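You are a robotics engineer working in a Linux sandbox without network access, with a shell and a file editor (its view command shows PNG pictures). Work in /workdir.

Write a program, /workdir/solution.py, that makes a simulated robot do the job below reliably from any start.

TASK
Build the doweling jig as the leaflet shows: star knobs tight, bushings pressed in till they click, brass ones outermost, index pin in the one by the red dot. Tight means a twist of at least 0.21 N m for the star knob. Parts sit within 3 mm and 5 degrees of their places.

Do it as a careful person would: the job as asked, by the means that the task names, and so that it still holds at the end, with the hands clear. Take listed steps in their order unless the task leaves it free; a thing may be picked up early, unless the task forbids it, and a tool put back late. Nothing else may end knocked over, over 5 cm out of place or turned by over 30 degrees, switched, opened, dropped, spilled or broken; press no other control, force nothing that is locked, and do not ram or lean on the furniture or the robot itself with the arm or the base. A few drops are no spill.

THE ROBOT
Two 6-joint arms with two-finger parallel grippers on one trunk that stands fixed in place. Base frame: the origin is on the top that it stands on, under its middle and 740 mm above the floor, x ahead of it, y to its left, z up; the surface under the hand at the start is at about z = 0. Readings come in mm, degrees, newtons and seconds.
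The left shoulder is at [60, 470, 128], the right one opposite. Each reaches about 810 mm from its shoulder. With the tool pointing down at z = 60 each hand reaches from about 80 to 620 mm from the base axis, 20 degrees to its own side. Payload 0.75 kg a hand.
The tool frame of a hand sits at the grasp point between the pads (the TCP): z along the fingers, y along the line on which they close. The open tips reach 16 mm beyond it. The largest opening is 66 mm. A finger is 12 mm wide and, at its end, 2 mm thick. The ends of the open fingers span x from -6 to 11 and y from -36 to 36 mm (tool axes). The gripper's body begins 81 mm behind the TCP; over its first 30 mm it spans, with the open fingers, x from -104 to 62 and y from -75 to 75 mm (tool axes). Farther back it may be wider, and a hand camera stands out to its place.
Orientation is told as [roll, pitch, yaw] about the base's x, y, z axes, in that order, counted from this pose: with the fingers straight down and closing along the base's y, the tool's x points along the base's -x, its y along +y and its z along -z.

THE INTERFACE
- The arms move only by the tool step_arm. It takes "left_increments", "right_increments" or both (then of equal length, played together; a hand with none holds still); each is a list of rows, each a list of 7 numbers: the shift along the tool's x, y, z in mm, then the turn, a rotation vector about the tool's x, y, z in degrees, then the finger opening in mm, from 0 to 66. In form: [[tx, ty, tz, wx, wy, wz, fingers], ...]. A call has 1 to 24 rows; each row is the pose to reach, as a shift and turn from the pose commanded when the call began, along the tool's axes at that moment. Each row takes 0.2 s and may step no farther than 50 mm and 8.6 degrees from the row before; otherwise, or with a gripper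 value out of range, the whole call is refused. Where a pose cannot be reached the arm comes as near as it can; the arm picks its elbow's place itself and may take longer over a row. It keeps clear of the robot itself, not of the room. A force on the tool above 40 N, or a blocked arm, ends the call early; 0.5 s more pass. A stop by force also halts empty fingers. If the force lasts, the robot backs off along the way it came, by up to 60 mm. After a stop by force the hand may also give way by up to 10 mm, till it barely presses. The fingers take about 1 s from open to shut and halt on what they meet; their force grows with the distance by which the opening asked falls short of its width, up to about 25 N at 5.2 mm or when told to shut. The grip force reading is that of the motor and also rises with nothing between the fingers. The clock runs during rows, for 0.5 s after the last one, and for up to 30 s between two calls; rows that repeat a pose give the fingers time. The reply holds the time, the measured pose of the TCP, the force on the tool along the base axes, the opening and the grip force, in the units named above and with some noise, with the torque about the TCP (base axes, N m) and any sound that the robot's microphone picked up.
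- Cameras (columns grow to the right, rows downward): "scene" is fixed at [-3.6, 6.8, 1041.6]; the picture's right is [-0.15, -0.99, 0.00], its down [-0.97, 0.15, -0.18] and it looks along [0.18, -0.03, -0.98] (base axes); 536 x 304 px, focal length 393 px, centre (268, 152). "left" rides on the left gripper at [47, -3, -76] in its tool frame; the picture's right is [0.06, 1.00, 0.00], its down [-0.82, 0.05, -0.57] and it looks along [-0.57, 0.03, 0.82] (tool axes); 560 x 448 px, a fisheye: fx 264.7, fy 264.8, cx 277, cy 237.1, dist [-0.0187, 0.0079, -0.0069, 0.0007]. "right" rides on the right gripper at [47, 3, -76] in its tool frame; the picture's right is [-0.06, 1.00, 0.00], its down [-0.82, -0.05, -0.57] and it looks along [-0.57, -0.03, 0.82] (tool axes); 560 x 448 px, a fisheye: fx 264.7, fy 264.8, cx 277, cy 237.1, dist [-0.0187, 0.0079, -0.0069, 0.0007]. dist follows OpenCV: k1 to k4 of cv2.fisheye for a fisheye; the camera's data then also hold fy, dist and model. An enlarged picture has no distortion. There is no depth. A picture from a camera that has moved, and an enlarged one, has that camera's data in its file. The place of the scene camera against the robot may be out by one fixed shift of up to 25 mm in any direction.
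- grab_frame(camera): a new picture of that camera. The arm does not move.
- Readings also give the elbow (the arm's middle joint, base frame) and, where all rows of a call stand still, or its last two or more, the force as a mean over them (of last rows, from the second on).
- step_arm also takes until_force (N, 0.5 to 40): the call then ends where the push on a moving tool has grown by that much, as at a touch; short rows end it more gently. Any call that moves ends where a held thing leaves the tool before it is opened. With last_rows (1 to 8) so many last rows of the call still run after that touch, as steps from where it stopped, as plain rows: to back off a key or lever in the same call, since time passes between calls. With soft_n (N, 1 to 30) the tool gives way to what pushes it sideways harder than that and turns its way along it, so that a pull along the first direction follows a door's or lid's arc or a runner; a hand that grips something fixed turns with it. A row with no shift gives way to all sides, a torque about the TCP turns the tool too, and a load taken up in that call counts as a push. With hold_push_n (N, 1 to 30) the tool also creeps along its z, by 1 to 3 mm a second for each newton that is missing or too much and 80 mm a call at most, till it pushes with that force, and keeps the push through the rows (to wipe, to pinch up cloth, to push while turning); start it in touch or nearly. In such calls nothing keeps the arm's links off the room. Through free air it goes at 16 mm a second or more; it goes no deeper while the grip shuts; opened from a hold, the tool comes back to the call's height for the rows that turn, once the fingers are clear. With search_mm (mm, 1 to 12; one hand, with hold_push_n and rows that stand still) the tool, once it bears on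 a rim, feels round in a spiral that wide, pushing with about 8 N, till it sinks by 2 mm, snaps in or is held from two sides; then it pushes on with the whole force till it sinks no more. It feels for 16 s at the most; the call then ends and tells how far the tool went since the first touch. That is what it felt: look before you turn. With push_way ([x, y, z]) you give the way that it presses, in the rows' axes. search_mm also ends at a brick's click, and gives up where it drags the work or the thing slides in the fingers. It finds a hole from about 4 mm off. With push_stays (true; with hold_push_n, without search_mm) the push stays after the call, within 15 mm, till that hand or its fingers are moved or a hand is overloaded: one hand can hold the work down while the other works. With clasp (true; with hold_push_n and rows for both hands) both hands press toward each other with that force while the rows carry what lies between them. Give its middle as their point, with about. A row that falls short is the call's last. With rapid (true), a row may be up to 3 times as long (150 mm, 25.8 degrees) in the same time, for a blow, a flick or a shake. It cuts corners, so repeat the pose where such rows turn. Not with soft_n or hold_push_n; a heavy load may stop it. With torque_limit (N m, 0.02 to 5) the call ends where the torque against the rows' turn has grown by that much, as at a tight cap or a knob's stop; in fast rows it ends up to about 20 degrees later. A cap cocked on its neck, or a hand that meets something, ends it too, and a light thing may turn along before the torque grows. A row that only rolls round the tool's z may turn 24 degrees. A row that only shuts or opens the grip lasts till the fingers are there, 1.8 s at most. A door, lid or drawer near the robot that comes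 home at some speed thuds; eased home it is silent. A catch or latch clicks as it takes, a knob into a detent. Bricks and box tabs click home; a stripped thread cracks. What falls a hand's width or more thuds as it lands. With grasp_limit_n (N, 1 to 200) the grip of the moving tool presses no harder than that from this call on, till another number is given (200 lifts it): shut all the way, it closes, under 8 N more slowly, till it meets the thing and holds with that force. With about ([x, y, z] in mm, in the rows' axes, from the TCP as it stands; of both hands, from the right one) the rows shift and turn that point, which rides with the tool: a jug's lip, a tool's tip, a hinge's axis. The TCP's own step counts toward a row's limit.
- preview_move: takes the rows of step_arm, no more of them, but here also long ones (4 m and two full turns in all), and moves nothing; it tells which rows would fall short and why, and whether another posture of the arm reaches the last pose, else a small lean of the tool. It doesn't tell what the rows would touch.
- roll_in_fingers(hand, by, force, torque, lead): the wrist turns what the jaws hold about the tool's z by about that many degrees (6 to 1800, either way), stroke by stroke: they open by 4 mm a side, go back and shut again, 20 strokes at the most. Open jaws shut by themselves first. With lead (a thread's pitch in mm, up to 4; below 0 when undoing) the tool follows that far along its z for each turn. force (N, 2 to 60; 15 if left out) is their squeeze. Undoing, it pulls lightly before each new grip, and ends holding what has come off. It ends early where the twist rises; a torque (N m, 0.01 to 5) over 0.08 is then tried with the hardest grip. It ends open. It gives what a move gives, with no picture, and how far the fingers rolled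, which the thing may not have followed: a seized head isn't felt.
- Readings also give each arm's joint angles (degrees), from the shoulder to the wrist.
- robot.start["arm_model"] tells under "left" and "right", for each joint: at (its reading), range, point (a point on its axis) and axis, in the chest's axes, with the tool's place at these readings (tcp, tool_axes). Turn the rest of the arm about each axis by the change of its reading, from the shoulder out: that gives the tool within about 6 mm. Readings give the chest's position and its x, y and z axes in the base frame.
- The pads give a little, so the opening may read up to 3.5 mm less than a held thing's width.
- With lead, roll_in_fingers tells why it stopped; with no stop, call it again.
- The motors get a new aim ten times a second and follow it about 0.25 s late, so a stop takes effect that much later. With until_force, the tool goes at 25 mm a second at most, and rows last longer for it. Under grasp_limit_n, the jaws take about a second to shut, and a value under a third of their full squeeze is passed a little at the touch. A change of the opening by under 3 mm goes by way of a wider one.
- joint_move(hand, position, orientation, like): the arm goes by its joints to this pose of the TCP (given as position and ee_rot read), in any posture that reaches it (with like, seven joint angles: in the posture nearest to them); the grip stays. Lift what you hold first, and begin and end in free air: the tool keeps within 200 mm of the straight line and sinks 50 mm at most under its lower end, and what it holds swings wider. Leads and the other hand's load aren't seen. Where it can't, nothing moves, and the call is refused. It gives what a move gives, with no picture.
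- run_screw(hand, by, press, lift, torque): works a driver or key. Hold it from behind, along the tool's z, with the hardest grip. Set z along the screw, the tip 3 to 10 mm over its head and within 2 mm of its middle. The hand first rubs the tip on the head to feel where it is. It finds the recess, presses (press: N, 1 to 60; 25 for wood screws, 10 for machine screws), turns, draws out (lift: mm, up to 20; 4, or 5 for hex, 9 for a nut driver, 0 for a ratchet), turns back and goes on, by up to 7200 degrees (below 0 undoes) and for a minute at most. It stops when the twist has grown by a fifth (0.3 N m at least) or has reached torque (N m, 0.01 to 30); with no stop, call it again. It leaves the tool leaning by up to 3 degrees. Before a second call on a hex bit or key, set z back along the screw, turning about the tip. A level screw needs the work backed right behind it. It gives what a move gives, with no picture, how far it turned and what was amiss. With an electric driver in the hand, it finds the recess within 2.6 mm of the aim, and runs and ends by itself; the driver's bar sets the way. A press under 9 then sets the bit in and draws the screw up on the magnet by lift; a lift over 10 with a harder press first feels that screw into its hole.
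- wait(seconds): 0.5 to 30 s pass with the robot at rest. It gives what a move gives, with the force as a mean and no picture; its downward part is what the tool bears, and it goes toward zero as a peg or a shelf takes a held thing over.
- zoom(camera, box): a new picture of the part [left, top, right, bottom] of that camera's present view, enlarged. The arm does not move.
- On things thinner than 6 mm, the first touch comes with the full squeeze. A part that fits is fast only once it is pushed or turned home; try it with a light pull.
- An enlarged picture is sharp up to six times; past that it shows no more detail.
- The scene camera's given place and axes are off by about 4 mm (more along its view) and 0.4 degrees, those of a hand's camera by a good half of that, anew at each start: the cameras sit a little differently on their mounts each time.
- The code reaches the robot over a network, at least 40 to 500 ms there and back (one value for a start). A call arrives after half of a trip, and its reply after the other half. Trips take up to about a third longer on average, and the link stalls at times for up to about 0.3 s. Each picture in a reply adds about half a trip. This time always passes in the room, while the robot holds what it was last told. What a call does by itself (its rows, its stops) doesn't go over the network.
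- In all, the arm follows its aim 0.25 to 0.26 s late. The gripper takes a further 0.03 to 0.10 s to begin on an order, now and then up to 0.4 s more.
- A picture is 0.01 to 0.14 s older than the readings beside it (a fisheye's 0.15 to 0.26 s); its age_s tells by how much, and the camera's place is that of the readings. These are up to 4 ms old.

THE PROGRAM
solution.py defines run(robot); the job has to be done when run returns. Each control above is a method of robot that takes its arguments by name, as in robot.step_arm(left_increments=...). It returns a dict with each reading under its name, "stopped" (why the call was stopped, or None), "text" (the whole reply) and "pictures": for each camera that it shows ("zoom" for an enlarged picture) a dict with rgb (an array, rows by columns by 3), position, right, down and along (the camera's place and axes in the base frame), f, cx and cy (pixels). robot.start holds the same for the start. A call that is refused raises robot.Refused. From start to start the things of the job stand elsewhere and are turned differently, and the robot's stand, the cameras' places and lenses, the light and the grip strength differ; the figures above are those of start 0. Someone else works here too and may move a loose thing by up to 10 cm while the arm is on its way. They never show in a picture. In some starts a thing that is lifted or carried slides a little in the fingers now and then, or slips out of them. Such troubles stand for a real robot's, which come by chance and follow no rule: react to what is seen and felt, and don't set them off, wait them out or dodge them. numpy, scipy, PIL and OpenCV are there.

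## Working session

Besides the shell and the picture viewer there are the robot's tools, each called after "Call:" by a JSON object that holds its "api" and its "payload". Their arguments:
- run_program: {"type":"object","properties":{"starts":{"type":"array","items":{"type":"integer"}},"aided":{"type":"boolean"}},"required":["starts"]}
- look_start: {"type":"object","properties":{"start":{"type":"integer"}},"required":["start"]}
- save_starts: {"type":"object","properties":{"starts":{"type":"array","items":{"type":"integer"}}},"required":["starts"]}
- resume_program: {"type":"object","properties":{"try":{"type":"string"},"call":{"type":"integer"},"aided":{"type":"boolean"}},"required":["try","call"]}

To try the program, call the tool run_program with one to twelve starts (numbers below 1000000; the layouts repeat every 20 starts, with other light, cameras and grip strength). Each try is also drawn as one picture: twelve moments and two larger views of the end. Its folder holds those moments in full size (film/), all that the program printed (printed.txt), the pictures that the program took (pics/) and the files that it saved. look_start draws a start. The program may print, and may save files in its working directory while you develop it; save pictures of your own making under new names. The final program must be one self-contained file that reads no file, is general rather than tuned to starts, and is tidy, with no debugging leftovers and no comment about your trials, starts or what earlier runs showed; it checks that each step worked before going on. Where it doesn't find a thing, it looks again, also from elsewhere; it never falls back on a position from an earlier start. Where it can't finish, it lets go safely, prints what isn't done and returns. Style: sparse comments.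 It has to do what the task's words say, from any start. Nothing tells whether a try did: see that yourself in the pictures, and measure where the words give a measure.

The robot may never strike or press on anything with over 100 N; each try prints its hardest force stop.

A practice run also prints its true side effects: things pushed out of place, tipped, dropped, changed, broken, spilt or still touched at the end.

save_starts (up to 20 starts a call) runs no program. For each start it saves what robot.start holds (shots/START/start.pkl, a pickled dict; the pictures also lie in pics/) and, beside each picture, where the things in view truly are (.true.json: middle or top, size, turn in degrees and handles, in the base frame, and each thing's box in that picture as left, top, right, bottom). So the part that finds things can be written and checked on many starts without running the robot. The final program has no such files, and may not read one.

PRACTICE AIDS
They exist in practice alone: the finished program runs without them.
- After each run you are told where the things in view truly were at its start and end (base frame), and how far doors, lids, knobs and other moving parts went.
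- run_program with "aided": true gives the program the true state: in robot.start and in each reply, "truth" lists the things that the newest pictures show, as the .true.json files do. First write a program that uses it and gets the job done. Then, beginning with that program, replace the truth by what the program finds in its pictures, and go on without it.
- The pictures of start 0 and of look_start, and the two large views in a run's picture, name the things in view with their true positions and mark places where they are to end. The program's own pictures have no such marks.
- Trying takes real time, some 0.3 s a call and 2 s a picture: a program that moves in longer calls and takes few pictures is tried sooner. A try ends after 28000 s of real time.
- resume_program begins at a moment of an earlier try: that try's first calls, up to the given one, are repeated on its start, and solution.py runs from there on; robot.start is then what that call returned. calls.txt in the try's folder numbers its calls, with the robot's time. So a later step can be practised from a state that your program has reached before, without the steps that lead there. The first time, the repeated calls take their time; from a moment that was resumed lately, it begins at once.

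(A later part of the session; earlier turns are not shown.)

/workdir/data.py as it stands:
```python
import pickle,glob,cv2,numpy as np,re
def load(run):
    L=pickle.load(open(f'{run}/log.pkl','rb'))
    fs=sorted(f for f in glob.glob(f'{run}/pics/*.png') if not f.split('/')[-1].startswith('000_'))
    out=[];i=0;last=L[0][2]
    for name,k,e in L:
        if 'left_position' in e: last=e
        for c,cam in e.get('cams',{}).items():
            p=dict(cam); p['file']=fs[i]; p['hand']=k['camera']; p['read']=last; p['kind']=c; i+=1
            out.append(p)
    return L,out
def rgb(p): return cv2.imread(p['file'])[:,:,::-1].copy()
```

```bash
cd /workdir; cat src/e_arm.py src/f_cell.py
```

```text
# ---------------------------------------------------------------- arms

JOINTS = [0, 1, 3, 4, 5, 6]
UPPER_ARM, FOREARM, HAND = 305.9, 300.0, 199.8
JOINT_STIFFNESS = np.array([8.0, 8.0, 8.0, 3.0, 3.0, 3.0]) / DEG
OPEN = 66.0


class Trouble(Exception):
    """A step that did not go as it should."""


def facing(p, heading):
    return pose(p, yawed(heading) @ TOOL_DOWN)


def lean_and_heading(T):
    lean = align(-UP, T[:3, 2])
    return turn_of(lean), yaw_of(lean.T @ T[:3, :3] @ TOOL_DOWN)


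class Arm:
    """One arm: where its tool truly is, and moves that allow for the joints' friction."""

    def __init__(self, cell, side):
        self.cell, self.belief, self.side = cell, cell.belief, side
        start = cell.robot.start
        model = start["arm_model"][side]
        chest = pose(start["chest position"], np.array(start["chest axes"]).T)
        self.zero = np.array(model["at"])[JOINTS] * DEG
        self.range = np.array(model["range"])[JOINTS] * DEG
        self.points = apply(chest, np.array(model["point"])[JOINTS])
        self.axes = unit(np.array(model["axis"])[JOINTS] @ chest[:3, :3].T)
        U, _, Vt = np.linalg.svd(np.array(model["tool_axes"]).T)
        self.tip = chest @ pose(model["tcp"], U @ Vt)
        self.shoulder = self.points[1]
        self.fisheye = View(start["pictures"][side])
        self.mount = inv(self.stated(start)) @ self.fisheye.stated
        knuckles = np.vstack([self.fisheye.rgb[280:330, u:u + 40].reshape(-1, 3) for u in (20, 500)]).mean(0) + 1
        self.white = knuckles / knuckles.mean()
        self.belief.set((side, "base"), pose(self.shoulder), doubt([8, 6, 3], [0.4, 0.4, 0.01]))
        self.belief.set((side, "joints"), np.zeros(6), np.diag(np.array([1, 0.5, 0.5, 2.7, 2.7, 2.7]) * DEG) ** 2)
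        self.belief.set((side, "mount"), self.mount, doubt([2, 2, 3], 0.3))
        self.belief.set((side, "flex"), np.eye(4), doubt(0.4, 0.08))
        self.q, self.asked, self.held = self.zero, OPEN, None
        self.read(start)
        self.forget_command()

    def chain(self, q):
        """The tool's pose for these joint angles, and its Jacobian in the tool's axes."""
        T, points, axes = np.eye(4), [], []
        for p, a, angle in zip(self.points, self.axes, q - self.zero):
            points.append(apply(T, p))
            axes.append(T[:3, :3] @ a)
            R = turn(a * angle)
            T = T @ pose(p - R @ p, R)
        T, axes = T @ self.tip, np.array(axes)
        return T, np.hstack([np.cross(axes, T[:3, 3] - points) @ T[:3, :3], axes @ T[:3, :3]]).T

    def solve(self, T, q):
        for _ in range(25):
            now, J = self.chain(q)
            step = np.linalg.solve(J, gap(now, T))
            q = q + step * min(1, 0.3 / max(abs(step).max(), 1e-9))
            if abs(step).max() < 1e-4:
                return q
        raise Trouble(f"the {self.side} arm cannot reach {T[:3, 3].round()}")

    def stated(self, reply):
        R = Rotation.from_euler("xyz", reply[self.side + "_ee_rot"], degrees=True).as_matrix()
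        return pose(reply[self.side + "_position"], R @ TOOL_DOWN)

    def read(self, reply):
        self.opening = reply[self.side + "_gripper_width"]
        self.force = np.array(reply[self.side + "_contact_force"])
        self.twist = abs(reply[self.side + "_moment"] @ self.stated(reply)[:3, 2])
        self.arrive(self.stated(reply), np.array(reply[self.side + "_joint angles"])[JOINTS] * DEG)

    def arrive(self, stated, near):
        way = gap(self.chain(self.q)[0], stated)
        kept = np.exp(-np.linalg.norm(way[:3]) / 250 - np.linalg.norm(way[3:]) / (80 * DEG))
        self.belief.fade((self.side, "flex"), kept, doubt(0.4, 0.08))
        self.belief.set((self.side, "noise"), np.eye(4), doubt(0.12, 0.05))
        self.q = self.solve(stated, near)

    def frame(self, q=None):
        belief, side = self.belief, self.side
        T, J = self.chain((self.q if q is None else q) + belief.value[side, "joints"])
        links = Frame(pose(-self.shoulder) @ T, J @ belief.pick((side, "joints")))
        return belief.frame((side, "base")) @ links @ belief.frame((side, "flex")) @ belief.frame((side, "noise"))

    @property
    def T(self):
        return self.frame().T

    def camera(self, q=None):
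        return self.frame(q) @ self.belief.frame((self.side, "mount"))

    def joints_for(self, T, near):
        value, side = self.belief.value, self.side
        links = pose(self.shoulder) @ inv(value[side, "base"]) @ T @ inv(value[side, "flex"])
        return self.solve(links, near + value[side, "joints"]) - value[side, "joints"]

    def dead_band(self, q):
        """How far each joint's command leads it when it turns down or up."""
        reach = np.linalg.norm((self.chain(q)[0][:3, 3] - self.shoulder)[:2])
        lifting = np.clip(1.0 + (reach - 240) / 270, 0.9, 2.3)
        return (np.array([-0.14, -lifting, -0.9, -0.13, -0.15, -0.17]) * DEG,
                np.array([0.14, -0.3, 0.0, 0.13, 0.15, 0.17]) * DEG)

    def forget_command(self):
        self.command, self.strained = self.q + np.mean(self.dead_band(self.q), 0), False

    def bearing(self, p):
        return np.arctan2(p[1] - self.shoulder[1], p[0] - self.shoulder[0]) / DEG

    def roll(self, T):
        return wrap(lean_and_heading(T)[1] - self.bearing(T[:3, 3]))

    def line(self, A, B, step=15.0):
        """Poses from A to B that turn the way the wrist can."""
        a, b = (np.r_[T[:3, 3], lean_and_heading(T)[0] / DEG, self.bearing(T[:3, 3]) + self.roll(T)] for T in (A, B))
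        n = int(max(np.linalg.norm((b - a)[:3]), 3 * np.linalg.norm((b - a)[3:])) / step) + 2
        return [pose(x[:3], turn(x[3:6] * DEG) @ yawed(x[6]) @ TOOL_DOWN) for x in np.linspace(a, b, n)]

    def play(self, joints, opening=None, push=0.0, touching=False, rest=1, **options):
        """One call through these joint angles; `push` (N) bears down without bending the wrist away."""
        self.asked = self.asked if opening is None else float(np.clip(opening, 0, OPEN))
        joints, lag = np.array([self.q, *joints]), self.command - self.q
        origin, rows, way = inv(self.chain(self.command)[0]), [], np.zeros(6)
        for k, q in enumerate(joints[1:], 1):
            low, high = self.dead_band(q)
            change = q - joints[k - 1]
            change = np.where(abs(change) > 0.04 * DEG, change, joints[-1] - joints[k - 1])
            way = np.where(abs(change) > 0.06 * DEG, np.sign(change), way)
            lag = np.where(way > 0, high, np.where(way < 0, low, np.clip(lag, low, high) if self.strained else lag))
            T, J = self.chain(q)
            command = q + lag + J[:3].T @ (T[:3, :3].T @ -UP) * push / 1000 / JOINT_STIFFNESS
            step = gap(np.eye(4), origin @ self.chain(command)[0])
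            rows.append([*map(float, step[:3]), *map(float, step[3:] / DEG), self.asked])
        reply = self.cell.call("step_arm", **{self.side + "_increments": rows + rows[-1:] * rest}, **options)
        self.command, self.strained = command, touching or push > 0
        if reply["stopped"] or "hold_push_n" in options:
            self.forget_command()
        elif not self.strained:
            moved = (way != 0) & (np.ptp(joints, axis=0) > 0.3 * DEG)
            self.command = command + moved * np.array([0.4, 0.6, 0.6, 0.4, 0.4, 0.4]) * (self.q + lag - command)
        return reply

    def follow(self, path, pace=36.0, **options):
        """Along a path at `pace` mm a row at the most, easing in and out."""
        steps = np.array([gap(A, B) for A, B in zip(path, path[1:])])
        rows = np.maximum(np.linalg.norm(steps[:, :3], axis=1) / pace, np.linalg.norm(steps[:, 3:], axis=1) / (7 * DEG))
        marks = np.r_[0, np.cumsum(rows + 1e-9)]
        calls = int(marks[-1] / 19.5) + 1
        for begin in np.arange(calls) * marks[-1] / calls:
            n = int(np.ceil(marks[-1] / calls + min(2, 2 * marks[-1])))
            speed = np.minimum(1, np.minimum(np.arange(1, n + 1), np.arange(n, 0, -1)) / 3)
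            joints = [self.q]
            for x in np.interp(begin + np.cumsum(speed) / speed.sum() * marks[-1] / calls, marks, range(len(path))):
                i = min(int(x), len(steps) - 1)
                joints.append(self.joints_for(path[i] @ nudge(steps[i] * (x - i)), joints[-1]))
            reply = self.play(joints[1:], **options)
            if reply["stopped"]:
                break
        return reply

    def go(self, T, pace=36.0, **options):
        return self.follow(self.line(self.T, T), pace, **options)

    def short_of(self, T, mm):
        """The pose from which the shoulder alone lowers the tool onto T."""
        axis = np.cross(UP, unit((T[:3, 3] - self.shoulder) * [1, 1, 0]))
        R = turn(-axis * mm / np.linalg.norm((T[:3, 3] - self.shoulder)[:2]))
        return pose(self.shoulder - R @ self.shoulder, R) @ T

    def to_go(self, T, tip):
        """The turns of shoulder and wrist that bring a point of the tool to where it lies at T."""
        joints = [1, 3, 4, 5]
        J = (adjoint(pose(-np.asarray(tip, float))) @ self.chain(self.q)[1])[[0, 1, 2, 5]][:, joints]
        change = np.zeros(6)
        change[joints] = np.linalg.solve(J, gap(self.T @ pose(tip), T @ pose(tip))[[0, 1, 2, 5]])
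        return change

    def aim(self, T, tip, mm=0.35, deg=3.0, tries=5):
        """Sets the wrist so that the shoulder alone leads to T. The joints stick, so small turns take a run-up."""
        for attempt in range(tries + 1):
            change = self.to_go(T, tip) * [0, 0, 0, 1, 1, 1]
            change *= abs(change) > np.r_[np.full(5, mm / (HAND + tip[2])), deg * DEG]
            if not change.any() or attempt == tries:
                return not change.any()
            back = np.sign(change) * np.maximum(0.7 * DEG - abs(change), 0)
            self.play([self.q - back] * 2 * bool(back.any()) + [self.q + (change - back) / 2, self.q + change])

    def dip(self, T, tip, **options):
        change = self.to_go(T, tip) * [0, 1, 0, 0, 0, 0]
        n = int(abs(change[1]) / (0.25 * DEG)) + 1
        return self.play([self.q + change * k / n for k in range(1, n + 1)][-20:], **options)

    def spin(self, deg, rate=24.0, **options):
        """Rolls the last joint alone, clockwise as seen from above."""
        n = int(abs(deg) / rate) + 1
        rows = [[0.0] * 5 + [float(deg * k / n), self.asked] for k in range(1, n + 1)]
        reply = self.cell.call("step_arm", **{self.side + "_increments": rows + rows[-1:]}, **options)
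        self.command = self.command + np.eye(6)[5] * deg * DEG * self.chain(self.q)[1][5, 5]
        if reply["stopped"]:
            self.forget_command()
        return reply

    def fingers(self, opening):
        self.asked = float(np.clip(opening, 0, OPEN))
        return self.cell.call("step_arm", **{self.side + "_increments": [[0.0] * 6 + [self.asked]] * 2})


# ---------------------------------------------------------------- the cell

NUDGED = doubt([4, 4, 0.05], [0.02, 0.02, 3])
SLID = doubt([2.5, 0.4, 2.5], [1.5, 7, 3])


class Cell:
    """The robot, its cameras and the parts."""

    def __init__(self, robot):
        self.robot, self.belief, self.parts = robot, Belief(), []
        self.left, self.right = self.arms = [Arm(self, side) for side in ("left", "right")]
        self.fixtures = [(POLE, np.eye(4))] + [(ARM_BASE, flat(*arm.shoulder[:2], 0)) for arm in self.arms]
        self.wall, self.clicks = self.right.shoulder[1] - 85, 0

    def add(self, kind, name=None):
        self.parts.append(Part(self.belief, kind, name or kind.name))
        return self.parts[-1]

    def solids(self, skip=()):
        return self.fixtures + [(part.shape, part.T) for part in self.parts if part.placed and part not in skip]

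    def call(self, name, **arguments):
        reply = getattr(self.robot, name)(**arguments)
        if "left_position" in reply:
            for arm in self.arms:
                arm.read(reply)
            heard = reply["text"].partition("heard:")[2].partition("\n")[0]
            self.clicks += "snap" in heard or "click" in heard
        return reply

    def picture(self, arm, around=None):
        """A picture from a hand: the whole view, or one enlarged to hold these points."""
        if around is None:
            view = View(self.call("grab_frame", camera=arm.side)["pictures"][arm.side])
        else:
            lens = arm.fisheye
            uv = lens.project(apply(inv(arm.camera().T), around))
            half = np.clip(np.ptp(uv, axis=0).max() / 2 + 12, 48, 200)
            middle = np.clip((uv.min(0) + uv.max(0)) / 2, half, np.array([lens.w, lens.h]) - half)
            box = [int(x) for x in (*(middle - half), *(middle + half))]
            view = View(self.call("zoom", camera=arm.side, box=box)["pictures"]["zoom"])
        arm.arrive(view.stated @ inv(arm.mount), arm.q)
        view.arm, view.q, view.white = arm, arm.q, arm.white
        view.opening = arm.opening + (1.5 if arm.held else 0)
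        return view

    def screen(self, view, skip=(), slack=-0.3):
        """A test for points, in the camera's frame, that the fingers or other things cover."""
        camera, mount = view.arm.camera(view.q).T, self.belief.value[view.arm.side, "mount"]
        others = [(shape, inv(T) @ camera) for shape, T in self.solids(skip)]

        def hidden(X):
            covered = behind_fingers(mount[:3, 3], apply(mount, X), view.opening)
            for shape, T in others:
                covered |= shape.hides(T[:3, 3], apply(T, X), slack)
            return covered
        return hidden

    def take_in(self, view, part, fit):
        self.belief.observe(lambda: view.arm.camera().inverse() @ part.frame(), fit.T, fit.H, fit.b,
                            doubt(0.1, 0.03))

    def match(self, view, part, upset=None, least=0.5):
        """Refines a part's pose, allowing for an `upset` of it. False: it isn't there; None: it is out of view."""
        guess, hidden = view.arm.camera().inverse() @ part.frame(), self.screen(view, [part])
        cov = self.belief.cov(guess) + doubt(0.25, 0.05)
        fit = best_fit(view, part.shape, guess.T, cov, hidden)
        if fit is None:
            return None
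        if upset is not None and (fit.quality < 0.88 or fit.surprise > 15):
            moves = guess.J[:, self.belief.rows[part.root]]
            other = best_fit(view, part.shape, guess.T, cov + moves @ upset @ moves.T, hidden)
            if other.bears_out(least) and other.merit > fit.merit + 0.05:
                self.belief.loosen(part.root, upset)
                fit = other
        if fit.bears_out(least):
            self.take_in(view, part, fit)
        return fit.bears_out(least)

    def trial(self, view, kind, guess, noise, aimed, skip=()):
        """Fits a shape at a guessed frame whose bearing in this view is good to `aimed` mm."""
        seen = view.arm.camera().inverse() @ guess
        cov = self.belief.cov(seen) + noise
        ray, H = unit(inv(seen.T)[:3, 3]), np.zeros((6, 6))
        H[:3, :3] = (np.eye(3) - np.outer(ray, ray)) / aimed ** 2
        return best_fit(view, kind.shape, seen.T, cov, self.screen(view, skip), np.linalg.inv(np.linalg.inv(cov) + H))

    def find_fingers(self, view):
        """Learns from the fingertips how the camera sits on its hand."""
        def predict():
            return self.belief.frame((view.arm.side, "mount")).inverse()
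        guess = predict()
        fit = best_fit(view, finger_shape(view.opening), guess.T, self.belief.cov(guess) + doubt(0.2, 0.05),
                       lambda X: np.zeros(len(X), bool))
        if fit is not None and fit.bears_out(0.5):
            self.belief.observe(predict, fit.T, fit.H, fit.b, doubt(0.25, 0.3))
```

```bash
cd /workdir; cat src/g_search.py; cat build.py devtail.py exphelp.py replay.py
```

```text
# ---------------------------------------------------------------- finding things

def ring(lx, ly, z, step):
    return Shape().box(lx, ly, z, z).edges(UP, step)[0][::2]


def grid(xs, ys, z):
    return np.stack(np.meshgrid(xs, ys, [z], indexing="ij"), -1)[:, :, 0]


def peaks(score, size, least, count):
    found = np.argwhere((score == ndimage.maximum_filter(score, size)) & (score > least))
    return sorted(map(tuple, found), key=lambda index: -score[index])[:count]


class Scan:
    """A wide picture, to be searched for what the known things do not explain."""

    def __init__(self, cell, view):
        self.cell, self.view = cell, view
        self.refresh()
        bright, yellow, red = view.colours()
        light = bright / np.median(bright[self.free > 0])
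        paper = np.clip((light - 1) / 0.25, -1, 1) + np.clip(yellow / 0.03 + 1, -1, 1)
        self.features = {"shade": 0.5 * np.log(bright + 10), "yellow": 3 * yellow, "red": 3 * red, "paper": paper / 2,
                         "wood": np.clip(yellow / 0.06, -1, 1), "brown": np.clip(red / 0.08, -1, 1)}

    def refresh(self):
        view = self.view
        self.camera = view.arm.camera(view.q).T
        uv = grid(np.arange(1, view.w, 4), np.arange(1, view.h, 4), 0)[..., :2].reshape(-1, 2)
        rays = view.rays(uv)
        sink = np.maximum(-rays @ self.camera[2, :3], 0.15)
        free = view.shows(uv, 6) & ~self.cell.screen(view, slack=-4)(rays * (self.camera[2, 3] / sink)[:, None])
        free = cv2.erode(free.reshape(-1, len(range(1, view.h, 4))).T.astype(np.float32), np.ones((2, 2)))
        self.free = cv2.resize(free, (view.w, view.h), interpolation=cv2.INTER_NEAREST)

    def at(self, X, names, reach):
        """These features at points of the room, and last whether the points are in sight."""
        image = np.dstack([self.features[name] * self.free for name in names] + [self.free]).astype(np.float32)
        near = np.linalg.norm((X - self.camera[:3, 3])[..., :2], axis=-1, keepdims=True) < reach
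        return self.view.sample(image, self.view.project(apply(inv(self.camera), X))) * near

    def specks(self, z=12.0):
        """Small things on the table: how plainly each shows, and a point on the ray to it."""
        xs, ys = (c + np.arange(-420, 421, 2.0) for c in self.camera[:2, 3])
        image, score = self.at(grid(xs, ys, z), ["shade", "yellow", "red"], 410), 0
        for r in (3.5, 5.5, 8.0):
            inner, outer = cv2.GaussianBlur(image, (0, 0), 0.45 * r), cv2.GaussianBlur(image, (0, 0), 1.2)
            around = np.stack([np.roll(outer, np.rint((1.3 * r + 3) * np.array([np.cos(a), np.sin(a)])).astype(int),
                                       (0, 1)) for a in np.arange(12) * np.pi / 6])
            seen = around[..., 3] > 0.97
            contrast = np.sort(np.where(seen, np.linalg.norm((around - inner)[..., :3], axis=-1), 9), 0)[2]
            bare = np.where(seen, around[..., 1], 0).sum(0) < 0.03 * seen.sum(0)
            score = np.maximum(score, contrast * (inner[..., 3] > 0.97) * (seen.sum(0) > 7) * bare)
        return [(score[i, j], np.array([xs[i], ys[j], z])) for i, j in peaks(score, 17, 0.1, 8)]


def pooled(scans, X, name, reach):
    """A feature's mean over all scans that show the points, and whether any does."""
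    total = sum(scan.at(X, [name], reach) for scan in scans)
    return total / np.maximum(total[..., 1:], 1)


def hunt(scans, name, inside, outside, yaws, reach=520.0, span=((-60, 620), (-600, 600)), step=4.0):
    """The places, best first, where a feature is high at the inside points and low at the outside ones."""
    pad = int(np.linalg.norm(outside[:, :2], axis=1).max() / step) + 2
    xs, ys = (np.arange(lo - pad * step, hi + pad * step, step) for lo, hi in span)
    layers = {z: pooled(scans, grid(xs, ys, z), name, reach) for z in {*inside[:, 2], *outside[:, 2]}}
    n, m, scores = len(xs) - 2 * pad, len(ys) - 2 * pad, []
    for yaw in yaws:
        score = 0
        for sign, points in ((1, inside), (-1, outside)):
            cells = np.rint(points @ yawed(yaw).T / step).astype(int) + pad
            total = sum(layers[z][i:i + n, j:j + m] for z, (i, j, _) in zip(points[:, 2], cells)) / len(points)
            score = score + np.where(total[..., 1] > 0.65, sign * total[..., 0] / (0.3 + 0.7 * total[..., 1]), -9)
        scores.append(score)
    scores = np.array(scores)
    return [(scores[:, i, j].max(), flat(xs[i + pad], ys[j + pad], 0, yaws[scores[:, i, j].argmax()]))
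            for i, j in peaks(scores.max(0), int(pad * 0.7) * 2 + 1, 0.6, 3)]


def hunt_slabs(scans, name, lx, ly, top):
    inside = np.vstack([ring(lx - 10, ly - 10, z, lx / 8) for z in (0.2 * top, 0.8 * top)])
    outside = ring(lx + 12 + top, ly + 12 + top, top / 2, lx / 16)
    return hunt(scans, name, inside, outside, np.arange(0, 180, 4))


def hunt_leaflets(scans):
    sides = [(0, y, z) for z in (10, 70, 140) for y in (-1, 1)]
    inside = apply(SLOPE, [(0, y, z) for z in (6, 70, 140) for y in np.linspace(-203, 203, 9)])
    outside = np.vstack([[(-8, y, 0) for y in np.linspace(-200, 200, 14)],
                         *(apply(SLOPE, np.multiply(sides, [1, y, 1])) for y in (219, 235))])
    return hunt(scans, "paper", inside.round(), outside.round(), np.arange(-30, 31, 2), 700, ((280, 640), (-400, 900)))
import glob,sys
parts=[open(f).read() for f in sorted(glob.glob('/workdir/src/[a-z]_*.py'))]
for f in sys.argv[1:]: parts.append('\n\n'+open(f).read())
open('/workdir/solution.py','w').write(''.join(parts))
compile(''.join(parts),'solution.py','exec')
# ---- development harness
import pickle, os, time, sys, traceback
np.set_printoptions(suppress=True, linewidth=200, precision=2)
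LOG = []
class Tap:
    def __init__(s, robot):
        s.r = robot; s.start = robot.start; s.Refused = robot.Refused; s.n = 0; s.last = robot.start; s.npic = 0
    def __getattr__(s, name):
        if name.startswith('__'): raise AttributeError(name)
        def f(**k):
            s.n += 1
            r = getattr(s.r, name)(**k)
            e = {a: b for a, b in r.items() if a != 'pictures'}
            e['cams'] = {c: {a: b for a, b in p.items() if a != 'rgb'} for c, p in r.get('pictures', {}).items()}
            LOG.append((name, k, e))
            if 'left_position' in r: s.last = r
            tail = r['text'].split('chest axes')[-1].split('\n', 1)[1:] if 'left_position' in r else []
            if r.get('stopped'): print('  #%d %s STOP: %s' % (s.n, name, r['stopped']))
            if tail and tail[0].strip() and VERBOSE: print('  #%d %s: %s' % (s.n, name, tail[0].strip()[:400]))
            return r
        return f
VERBOSE = True
TAP = None
_bf = best_fit; FITS = []
def best_fit(view, shape, T, cov, hidden, spread=None):
    fit = _bf(view, shape, T, cov, hidden, spread)
    view.__dict__.setdefault('fits', []).append(fit)
    return fit
_match = Cell.match
def _m(self, view, part, *a, **k):
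    before = view.arm.camera().inverse().T @ part.T
    ok = _match(self, view, part, *a, **k); f = view.fits[-1]
    d = view.arm.camera().T[:3, :3] @ ((view.arm.camera().inverse().T @ part.T)[:3, 3] - before[:3, 3])
    if VERBOSE: print('  #%d match %s %s' % (TAP.n, part.name, 'ok ' if ok else 'BAD'), 'none' if f is None else 'q%.2f n%d s%.0f' % (f.quality, f.count, f.surprise), d)
    draw_fits(view)
    return ok
Cell.match = _m
def draw_fits(v):
    im = v.rgb[:, :, ::-1].copy()
    for f in v.fits:
        if f is None or not f.count: continue
        for u, m in zip(v.project(apply(f.T, f.X)), f.met):
            cv2.circle(im, tuple(int(x) for x in np.round(u * 16)), 14, (0, 255, 0) if m > .5 else (0, 0, 255), -1, cv2.LINE_AA, 4)
    v.__dict__.setdefault('n', TAP.n)
    cv2.imwrite('fit%04d.jpg' % v.n, im)
class Pick(pickle.Pickler):
    def persistent_id(s, o):
        if isinstance(o, Tap): return 'robot'
        if isinstance(o, type) and globals().get(o.__name__) is o and o.__module__ == Cell.__module__: return 'class ' + o.__name__
        if isinstance(o, Shape):
            for k, v in globals().items():
                if v is o: return 'class ' + k
class Unpick(pickle.Unpickler):
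    def persistent_load(s, p): return TAP if p == 'robot' else globals()[p[6:]]
    def find_class(s, m, n): return globals()[n] if n in globals() and isinstance(globals()[n], type) else super().find_class(m, n)
def _reduce(o): return _new, (type(o),), o.__dict__
_new = object.__new__
def checkpoint(obj, tag):
    import copyreg
    with open('ck_%s.pkl' % tag, 'wb') as f:
        p = Pick(f); p.dispatch_table = {c: (lambda o: (copyreg._reconstructor, (type(o), object, None), o.__dict__)) for c in globals().values() if isinstance(c, type) and c.__module__ == Cell.__module__}
        p.dump((TAP.n, obj))
    print('CHECKPOINT', tag, 'call', TAP.n, 't', TAP.last.get('t'))
def restore(path):
    n, obj = Unpick(open(path, 'rb')).load(); TAP.n = n
    return obj
def truths(name, reply=None):
    return [t for t in (reply or TAP.start).get('truth', []) if t['name'] == name]
def dev_run(robot, body):
    global TAP
    TAP = Tap(robot); t0 = time.time()
    LOG.append(('start', {}, {a: b for a, b in robot.start.items() if a != 'pictures'}))
    LOG[0][2]['cams0'] = {c: {a: b for a, b in p.items() if a != 'rgb'} for c, p in robot.start.get('pictures', {}).items()}
    try:
        body(TAP)
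    except Exception:
        traceback.print_exc(file=sys.stdout)
    finally:
        pickle.dump(LOG, open('log.pkl', 'wb'))
        print('calls', TAP.n, 'sim %.0f s' % TAP.last.get('t', 0), 'real %.0f s' % (time.time() - t0), 'cpu %.0f s' % time.process_time())
def corners(part):
    lo, hi = part.shape.extent()
    return apply(part.T, [[x, y, z] for x in (lo[0], hi[0]) for y in (lo[1], hi[1]) for z in (lo[2], hi[2])])
def grip_of(depth, x=3.5): return pose([x, 0, TIP_Z - depth], TOOL_DOWN)
def poised(grip, point, target, axis, heading):
    R = yawed(heading) @ TOOL_DOWN
    R = align(R @ grip[:3, 2], axis) @ R
    return pose(target - R @ apply(grip, point), R)
def ball(p, r): return np.array(p) + r * np.vstack([np.eye(3), -np.eye(3)])
def report(arm, T, tip, tag):
    d = apply(arm.T, tip) - apply(T, tip); print(' ', '#%d' % TAP.n, tag, d, gap(T, arm.T)[3:] / DEG, 'F', arm.force, 'w', arm.opening)
def aim(arm, T, tip, **k):
    n = TAP.n; ok = arm.aim(T, tip, **k); print('  aim', ok, TAP.n - n, arm.to_go(T, tip)[3:] / DEG)
def pick(c, arm, part, depth, heading, opening, x=3.5, also=()):
    grip = grip_of(depth, x); tip = np.array([0, 0, TIP_Z])
    goal = lambda: poised(grip, [0, 0, 0], part.T[:3, 3], part.T[:3, 2], heading)
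    if arm.T[2, 3] < 110: arm.go(raised(arm.T, 112 - arm.T[2, 3]))
    arm.go(raised(goal(), 110 - goal()[2, 3]), opening=opening)
    arm.go(raised(goal(), depth + 15), rest=2)
    if also:
        v = c.picture(arm)
        for p in also: c.match(v, p)
    part.loosen([1, 1, .1], 0)
    c.match(c.picture(arm, corners(part)), part)
    arm.go(arm.short_of(goal(), 5), 12); aim(arm, goal(), tip, mm=.6); arm.dip(goal(), tip); report(arm, goal(), tip, 'grasp')
    c.match(c.picture(arm, corners(part)), part)
    arm.fingers(0); report(arm, goal(), tip, 'shut')
    part.hand_to(arm, doubt([.5, 1, .3], [1, 1, 2])); arm.held = part
    c.match(c.picture(arm, corners(part)), part); print('  grip', gap(grip, part.local)[:3], gap(grip, part.local)[3:] / DEG)
    arm.go(raised(arm.T, 40), 8, touching=False); part.loosen([.3, .3, .5], [1, 2, 1])
    arm.go(raised(arm.T, 125 - arm.T[2, 3]), rest=2)
    c.match(c.picture(arm, corners(part)), part); print('  grip', gap(grip, part.local)[:3], gap(grip, part.local)[3:] / DEG, arm.opening)
def hover(c, arm, part, length, target, heading, watch):
    goal = lambda h=0: raised(poised(part.local, [0, 0, -length], target()[:3, 3], target()[:3, 2], heading), h)
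    tip = lambda: apply(part.local, [0, 0, -length])
    arm.go(raised(goal(), 125 - goal()[2, 3]))
    arm.go(goal(22), rest=2)
    v = c.picture(arm)
    for p in watch: c.match(v, p)
    arm.go(arm.short_of(goal(), 5), 12, rest=2); part.loosen([.1, .1, .1], [.2, .5, .2])
    v = c.picture(arm, np.vstack([corners(part), ball(target()[:3, 3], 20)]))
    for p in (part, *watch): c.match(v, p)
    aim(arm, goal(), tip()); report(arm, goal(), tip(), 'hover')
    return goal, tip
import glob as _g, pickle, json, sys, time
for _f in sorted(_g.glob('/workdir/src/[a-g]_*.py')): exec(open(_f).read())
from data import *
exec(open('/workdir/dev.py').read().split('from data import *')[1])
class Fake:
    def __init__(s, run):
        s.L, s.P = load(run); s.start = dict(s.L[0][2]); s.i = 0
        s.start['pictures'] = {c: dict(p, rgb=cv2.imread(f'{run}/pics/000_{c}.png')[:, :, ::-1]) for c, p in s.start['cams0'].items()}
    def grab_frame(s, camera): return {'pictures': {camera: dict(s.cur, rgb=rgb(s.cur))}}
def views(run):
    f = Fake(run); c = Cell(f)
    for arm in c.arms:
        v = View(f.start['pictures'][arm.side]); v.arm, v.q, v.opening = arm, arm.q, arm.opening; c.find_fingers(v)
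    yield c, f
    for p in f.P:
        for arm in c.arms: arm.read(p['read'])
        f.cur = p; yield c.picture(c.left if p['hand'] == 'left' else c.right)
def alltruth(f):
    T = {}
    for n, k, e in f.L:
        for t in e.get('truth', []): T[t['name'], tuple(np.round(np.array(t['centre'][:2]) / 8))] = t
    return list(T.values())
```

```bash
cd /workdir; cat det1.py det2.py data.py dev.py exp7.py; ls runs | tail -40; ls runs/013_start35 runs/013_start35/pics | head -60
```

```text
exec(open('replay.py').read())
NAMES={'fence':'beech jig fence','plate':'drilled jig plate','bushing block':'bushing block','leaflet':'leaflet'}
ims=[]
for run in sys.argv[1:]:
    g=views('runs/013_start'+run); c,f=next(g); TR=alltruth(f); t0=time.time()
    parts=[c.add(k) for k in (BLOCK,FENCE,PLATE)]; out=[]; scans=[]
    for n,v in enumerate(g):
        v.fits=[]; line=''
        for p in parts:
            if p.known and c.match(v,p) is not None and not c.match(v,p): line+=' %s!'%p.name[:2]
        s=Scan(c,v); scans.append(s)
        for p in parts:
            k=p.kind
            if p.known: continue
            noise=doubt([50,50,.2],[.1,.1,4])
            if k is PLATE: G=[(sc,raised(T,21)) for sc,T in hunt_slabs([s],'brown',260,58,22)]; noise=doubt([50,50,4],[6,2.5,4])
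            else: G=[(sc,raised(T,k.height)) for sc,T in hunt_slabs([s],'wood',*(k.shape.boxes[0][1][:2]*2),k.height)]
            for sc,T in G:
                F=[(c.trial(v,k,T@flat(0,0,0,a),noise,5),a) for a in ((0,180) if k is PLATE else (0,))]
                F=[x for x in F if x[0]]
                if not F: continue
                fit,a=max(F,key=lambda x:x[0].merit); v.fits.append(fit)
                line+=' [%s %.1f q%s n%d]'%(p.name[:2],sc,'/'.join('%.2f'%x[0].quality for x in F),fit.count)
                if fit.bears_out(.72):
                    p.put(None,T@flat(0,0,0,a),noise); c.take_in(v,p,fit); s.refresh(); break
        if line: out.append('%s%d'%(v.arm.side[0],n)+line)
    print(run,' '.join(out))
    def err(name,p): 
        T=[t for t in TR if t['name']==name]
        if not T: return '?',None
        t=min(T,key=lambda t:np.linalg.norm(t['centre'][:2]-p[:2])); return (p[:2]-t['centre'][:2]).round().astype(int).tolist(),t
    for s in scans: s.refresh()
    o=[(p.name[:2],err(NAMES[p.name],p.T[:3,3])[0]) for p in parts if p.known]
    for sc,T in hunt_leaflets(scans):
        e,t=err('leaflet',apply(T,[96,0,0])); o.append(('L%.2f'%sc,e,round(yaw_of(T)-t['yaw']-90)))
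        if sc>.85: c.fixtures.append((LEAFLET,T))
    for s in scans: s.refresh()
    W=np.mean([t['centre'][:2] for t in TR if t['name']=='thick washer'],0)
    for sc,T in hunt_slabs(scans,'wood',90,40,10): o.append(('W%.2f'%sc,(T[:2,3]-W).round().astype(int).tolist()))
    print('   ',*o,'%.0fs'%(time.time()-t0))
    S=sorted([x for s in scans for x in s.specks()],key=lambda x:-x[0]); U=[]
    for sc,p in S:
        for u in U:
            if np.linalg.norm(u[1]-p)<30: u[2]+=1; break
        else: U.append([sc,p,1])
    def what(p):
        t=min(TR,key=lambda t:np.linalg.norm(t['centre'][:2]-p[:2])); return t['name'].split()[-1] if np.linalg.norm(t['centre'][:2]-p[:2])<40 else '%.0f,%.0f'%tuple(p[:2])
    print('    ',' '.join('%s:%.2fx%d'%(what(p),sc,n) for sc,p,n in U[:11]))
    ys=np.arange(-520,-900,-6.); M=pooled([s for s in scans if s.view.arm is c.right],grid(np.arange(200,520,8.),ys,0),'wood',600)
    b=M[...,0].sum(0)/(M[...,1].sum(0)+1e-3); print('     wall',ys[np.argmax(b>b[0]/2)],b[0].round(2),b[np.argmax(b>b[0]/2)+3].round(2),'W y',W[1])
exec(open('replay.py').read())
NAMES={'fence':'beech jig fence','plate':'drilled jig plate','bushing block':'bushing block','leaflet':'leaflet'}
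ims=[]
_b=best_fit
def best_fit(*a):
    global LAST; LAST=_b(*a); return LAST
for run in sys.argv[1:]:
    g=views('runs/013_start'+run); c,f=next(g); TR=alltruth(f); t0=time.time()
    parts=[c.add(k) for k in (BLOCK,FENCE,PLATE)]; out=[]; scans=[]
    for n,v in enumerate(g):
        v.fits=[]; line=''
        for p in parts:
            if p.known:
                ok=c.match(v,p)
                if ok is not None: v.fits.append(LAST); line+=' %s%s%.2f/%d'%(p.name[:2],'+' if ok else '!',LAST.quality,LAST.count)
        s=Scan(c,v); scans.append(s)
        for p in parts:
            k=p.kind
            if p.known: continue
            noise=doubt([50,50,.2],[.1,.1,4])
            if k is PLATE: G=[(sc,raised(T,21)) for sc,T in hunt_slabs([s],'brown',260,58,22)]; noise=doubt([50,50,4],[6,2.5,4])
            else: G=[(sc,raised(T,k.height)) for sc,T in hunt_slabs([s],'wood',*(k.shape.boxes[0][1][:2]*2),k.height)]
            for sc,T in [g for g in G if g[0]>.9]:
                F=[(c.trial(v,k,T@flat(0,0,0,a),noise,5),a) for a in ((0,180) if k is PLATE else (0,))]
                F=[x for x in F if x[0]]
                if not F: continue
                fit,a=max(F,key=lambda x:x[0].merit); v.fits.append(fit)
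                line+=' [%s %.1f q%s n%d]'%(p.name[:2],sc,'/'.join('%.2f'%x[0].quality for x in F),fit.count)
                if fit.bears_out(.8) and sc>1.2:
                    p.put(None,T@flat(0,0,0,a),noise); c.take_in(v,p,fit); s.refresh(); break
        ims.append(overlay(v,v.fits))
        if line: out.append('%s%d'%(v.arm.side[0],n)+line)
    print(run,' '.join(out))
    def err(name,p): 
        T=[t for t in TR if t['name']==name]
        if not T: return '?',None
        t=min(T,key=lambda t:np.linalg.norm(t['centre'][:2]-p[:2])); return (p[:2]-t['centre'][:2]).round().astype(int).tolist(),t
    print('     ',[(p.name[:2],err(NAMES[p.name],p.T[:3,3])[0]) for p in parts if p.known])
sheet(ims[:12],4)
import pickle,glob,cv2,numpy as np,re
def load(run):
    L=pickle.load(open(f'{run}/log.pkl','rb'))
    fs=sorted(f for f in glob.glob(f'{run}/pics/*.png') if not f.split('/')[-1].startswith('000_'))
    out=[];i=0;last=L[0][2]
    for name,k,e in L:
        if 'left_position' in e: last=e
        for c,cam in e.get('cams',{}).items():
            p=dict(cam); p['file']=fs[i]; p['hand']=k['camera']; p['read']=last; p['kind']=c; i+=1
            out.append(p)
    return L,out
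def rgb(p): return cv2.imread(p['file'])[:,:,::-1].copy()
import glob as _g
for _f in sorted(_g.glob('/workdir/src/[a-d]_*.py')): exec(open(_f).read())
from data import *
np.set_printoptions(suppress=True,linewidth=200,precision=2)
def mkview(p): return View(dict(p,rgb=rgb(p)))
def truth(L,name): return [t for t in L[0][2]['truth'] if t['name']==name]
def overlay(v,fits,k=1):
    im=cv2.resize(v.rgb,None,fx=k,fy=k,interpolation=cv2.INTER_CUBIC)[:,:,::-1].copy()
    for f in fits:
        if f is None or not f.count: continue
        for u,m in zip(v.project(apply(f.T,f.X)),f.met):
            cv2.circle(im,tuple(int(x) for x in np.round(((u+.5)*k-.5)*16)),14,(0,255,0) if m>.5 else (0,0,255),-1,cv2.LINE_AA,4)
    return im
def sheet(ims,nc,out='view/a.png',maxw=1700):
    h=max(i.shape[0] for i in ims); w=max(i.shape[1] for i in ims)
    ims=[cv2.copyMakeBorder(i,0,h-i.shape[0],0,w-i.shape[1],0) for i in ims]
    while len(ims)%nc: ims.append(ims[0]*0)
    m=np.vstack([np.hstack(ims[i:i+nc]) for i in range(0,len(ims),nc)]); s=min(1,maxw/m.shape[1],maxw/m.shape[0])
    cv2.imwrite(out,cv2.resize(m,None,fx=s,fy=s,interpolation=cv2.INTER_AREA))
def body(robot):
    global VERBOSE; VERBOSE = False
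    c = Cell(robot)
    for arm, s in ((c.left, 1), (c.right, -1)):
        arm.go(facing([230, s * 380, 240], 0))
    for arm, s in ((c.right, -1), (c.left, 1)):
        for x, y, z, h in ((200, 330, 230, -10), (230, 230, 230, -80), (170, 250, 200, -140), (300, 330, 230, -175), (140, 120, 250, -10), (230, 170, 230, 75)):
            arm.go(facing([x, s * y, z], s * h), rest=2); c.picture(arm)
        arm.go(facing([230, s * 400, 240], 0))
def run(robot): dev_run(robot, body)
002_start0
003_start0
004_start0
004_start11
004_start12
004_start2
005_start12
006_start11
006_start12
006_start2
006_start32
006_start34
007_start12
008_start12
008_start4
009_start12
010_start12
011_start12
012_start12
013_start20
013_start21
013_start23
013_start24
013_start26
013_start27
013_start28
013_start30
013_start33
013_start35
013_start36
013_start39
runs/013_start35:
calls.txt
film
film.png
log.pkl
pics
printed.txt
solution.py

runs/013_start35/pics:
000_left.json
000_left.png
000_right.json
000_right.png
000_scene.json
000_scene.png
005_right.json
005_right.png
007_right.json
007_right.png
009_right.json
009_right.png
013_right.json
013_right.png
017_right.json
017_right.png
020_right.json
020_right.png
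023_left.json
023_left.png
026_left.json
026_left.png
028_left.json
028_left.png
031_left.json
031_left.png
035_left.json
035_left.png
037_left.json
037_left.png
```

View /workdir/start0/pics/000_scene.png

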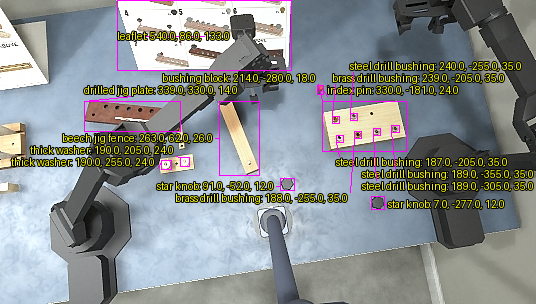

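```bash
cd /workdir; ls shots | tr '\n' ' '; ls shots/3 shots/3/pics; cat tile.py; python tile.py view/a.png 4 $(for i in 0 1 2 3 4 5 6 7 8 9 10 11 12 13 14 15 16 17 18 19; do ls shots/$i/pics/*scene.png; done)
```

```text
0 1 10 11 12 13 14 15 16 17 18 19 2 3 4 5 6 7 8 9 shots/3:
pics
start.pkl

shots/3/pics:
000_left.json
000_left.png
000_left.true.json
000_right.json
000_right.png
000_right.true.json
000_scene.json
000_scene.png
000_scene.true.json
import sys,cv2,numpy as np
out=sys.argv[1]; nc=int(sys.argv[2]); fs=sys.argv[3:]
ims=[cv2.imread(f) for f in fs]
h=max(i.shape[0] for i in ims); w=max(i.shape[1] for i in ims)
T=[]
for f,i in zip(fs,ims):
    i=cv2.copyMakeBorder(i,0,h-i.shape[0],0,w-i.shape[1],0)
    cv2.putText(i,f.split('/')[-1][:-4],(3,14),0,0.5,(0,255,255),1)
    T.append(i)
while len(T)%nc: T.append(np.zeros_like(T[0]))
m=np.vstack([np.hstack(T[r:r+nc]) for r in range(0,len(T),nc)])
s=min(1,1700/m.shape[1],1700/m.shape[0])
if s<1: m=cv2.resize(m,None,fx=s,fy=s,interpolation=cv2.INTER_AREA)
cv2.imwrite(out,m)
```

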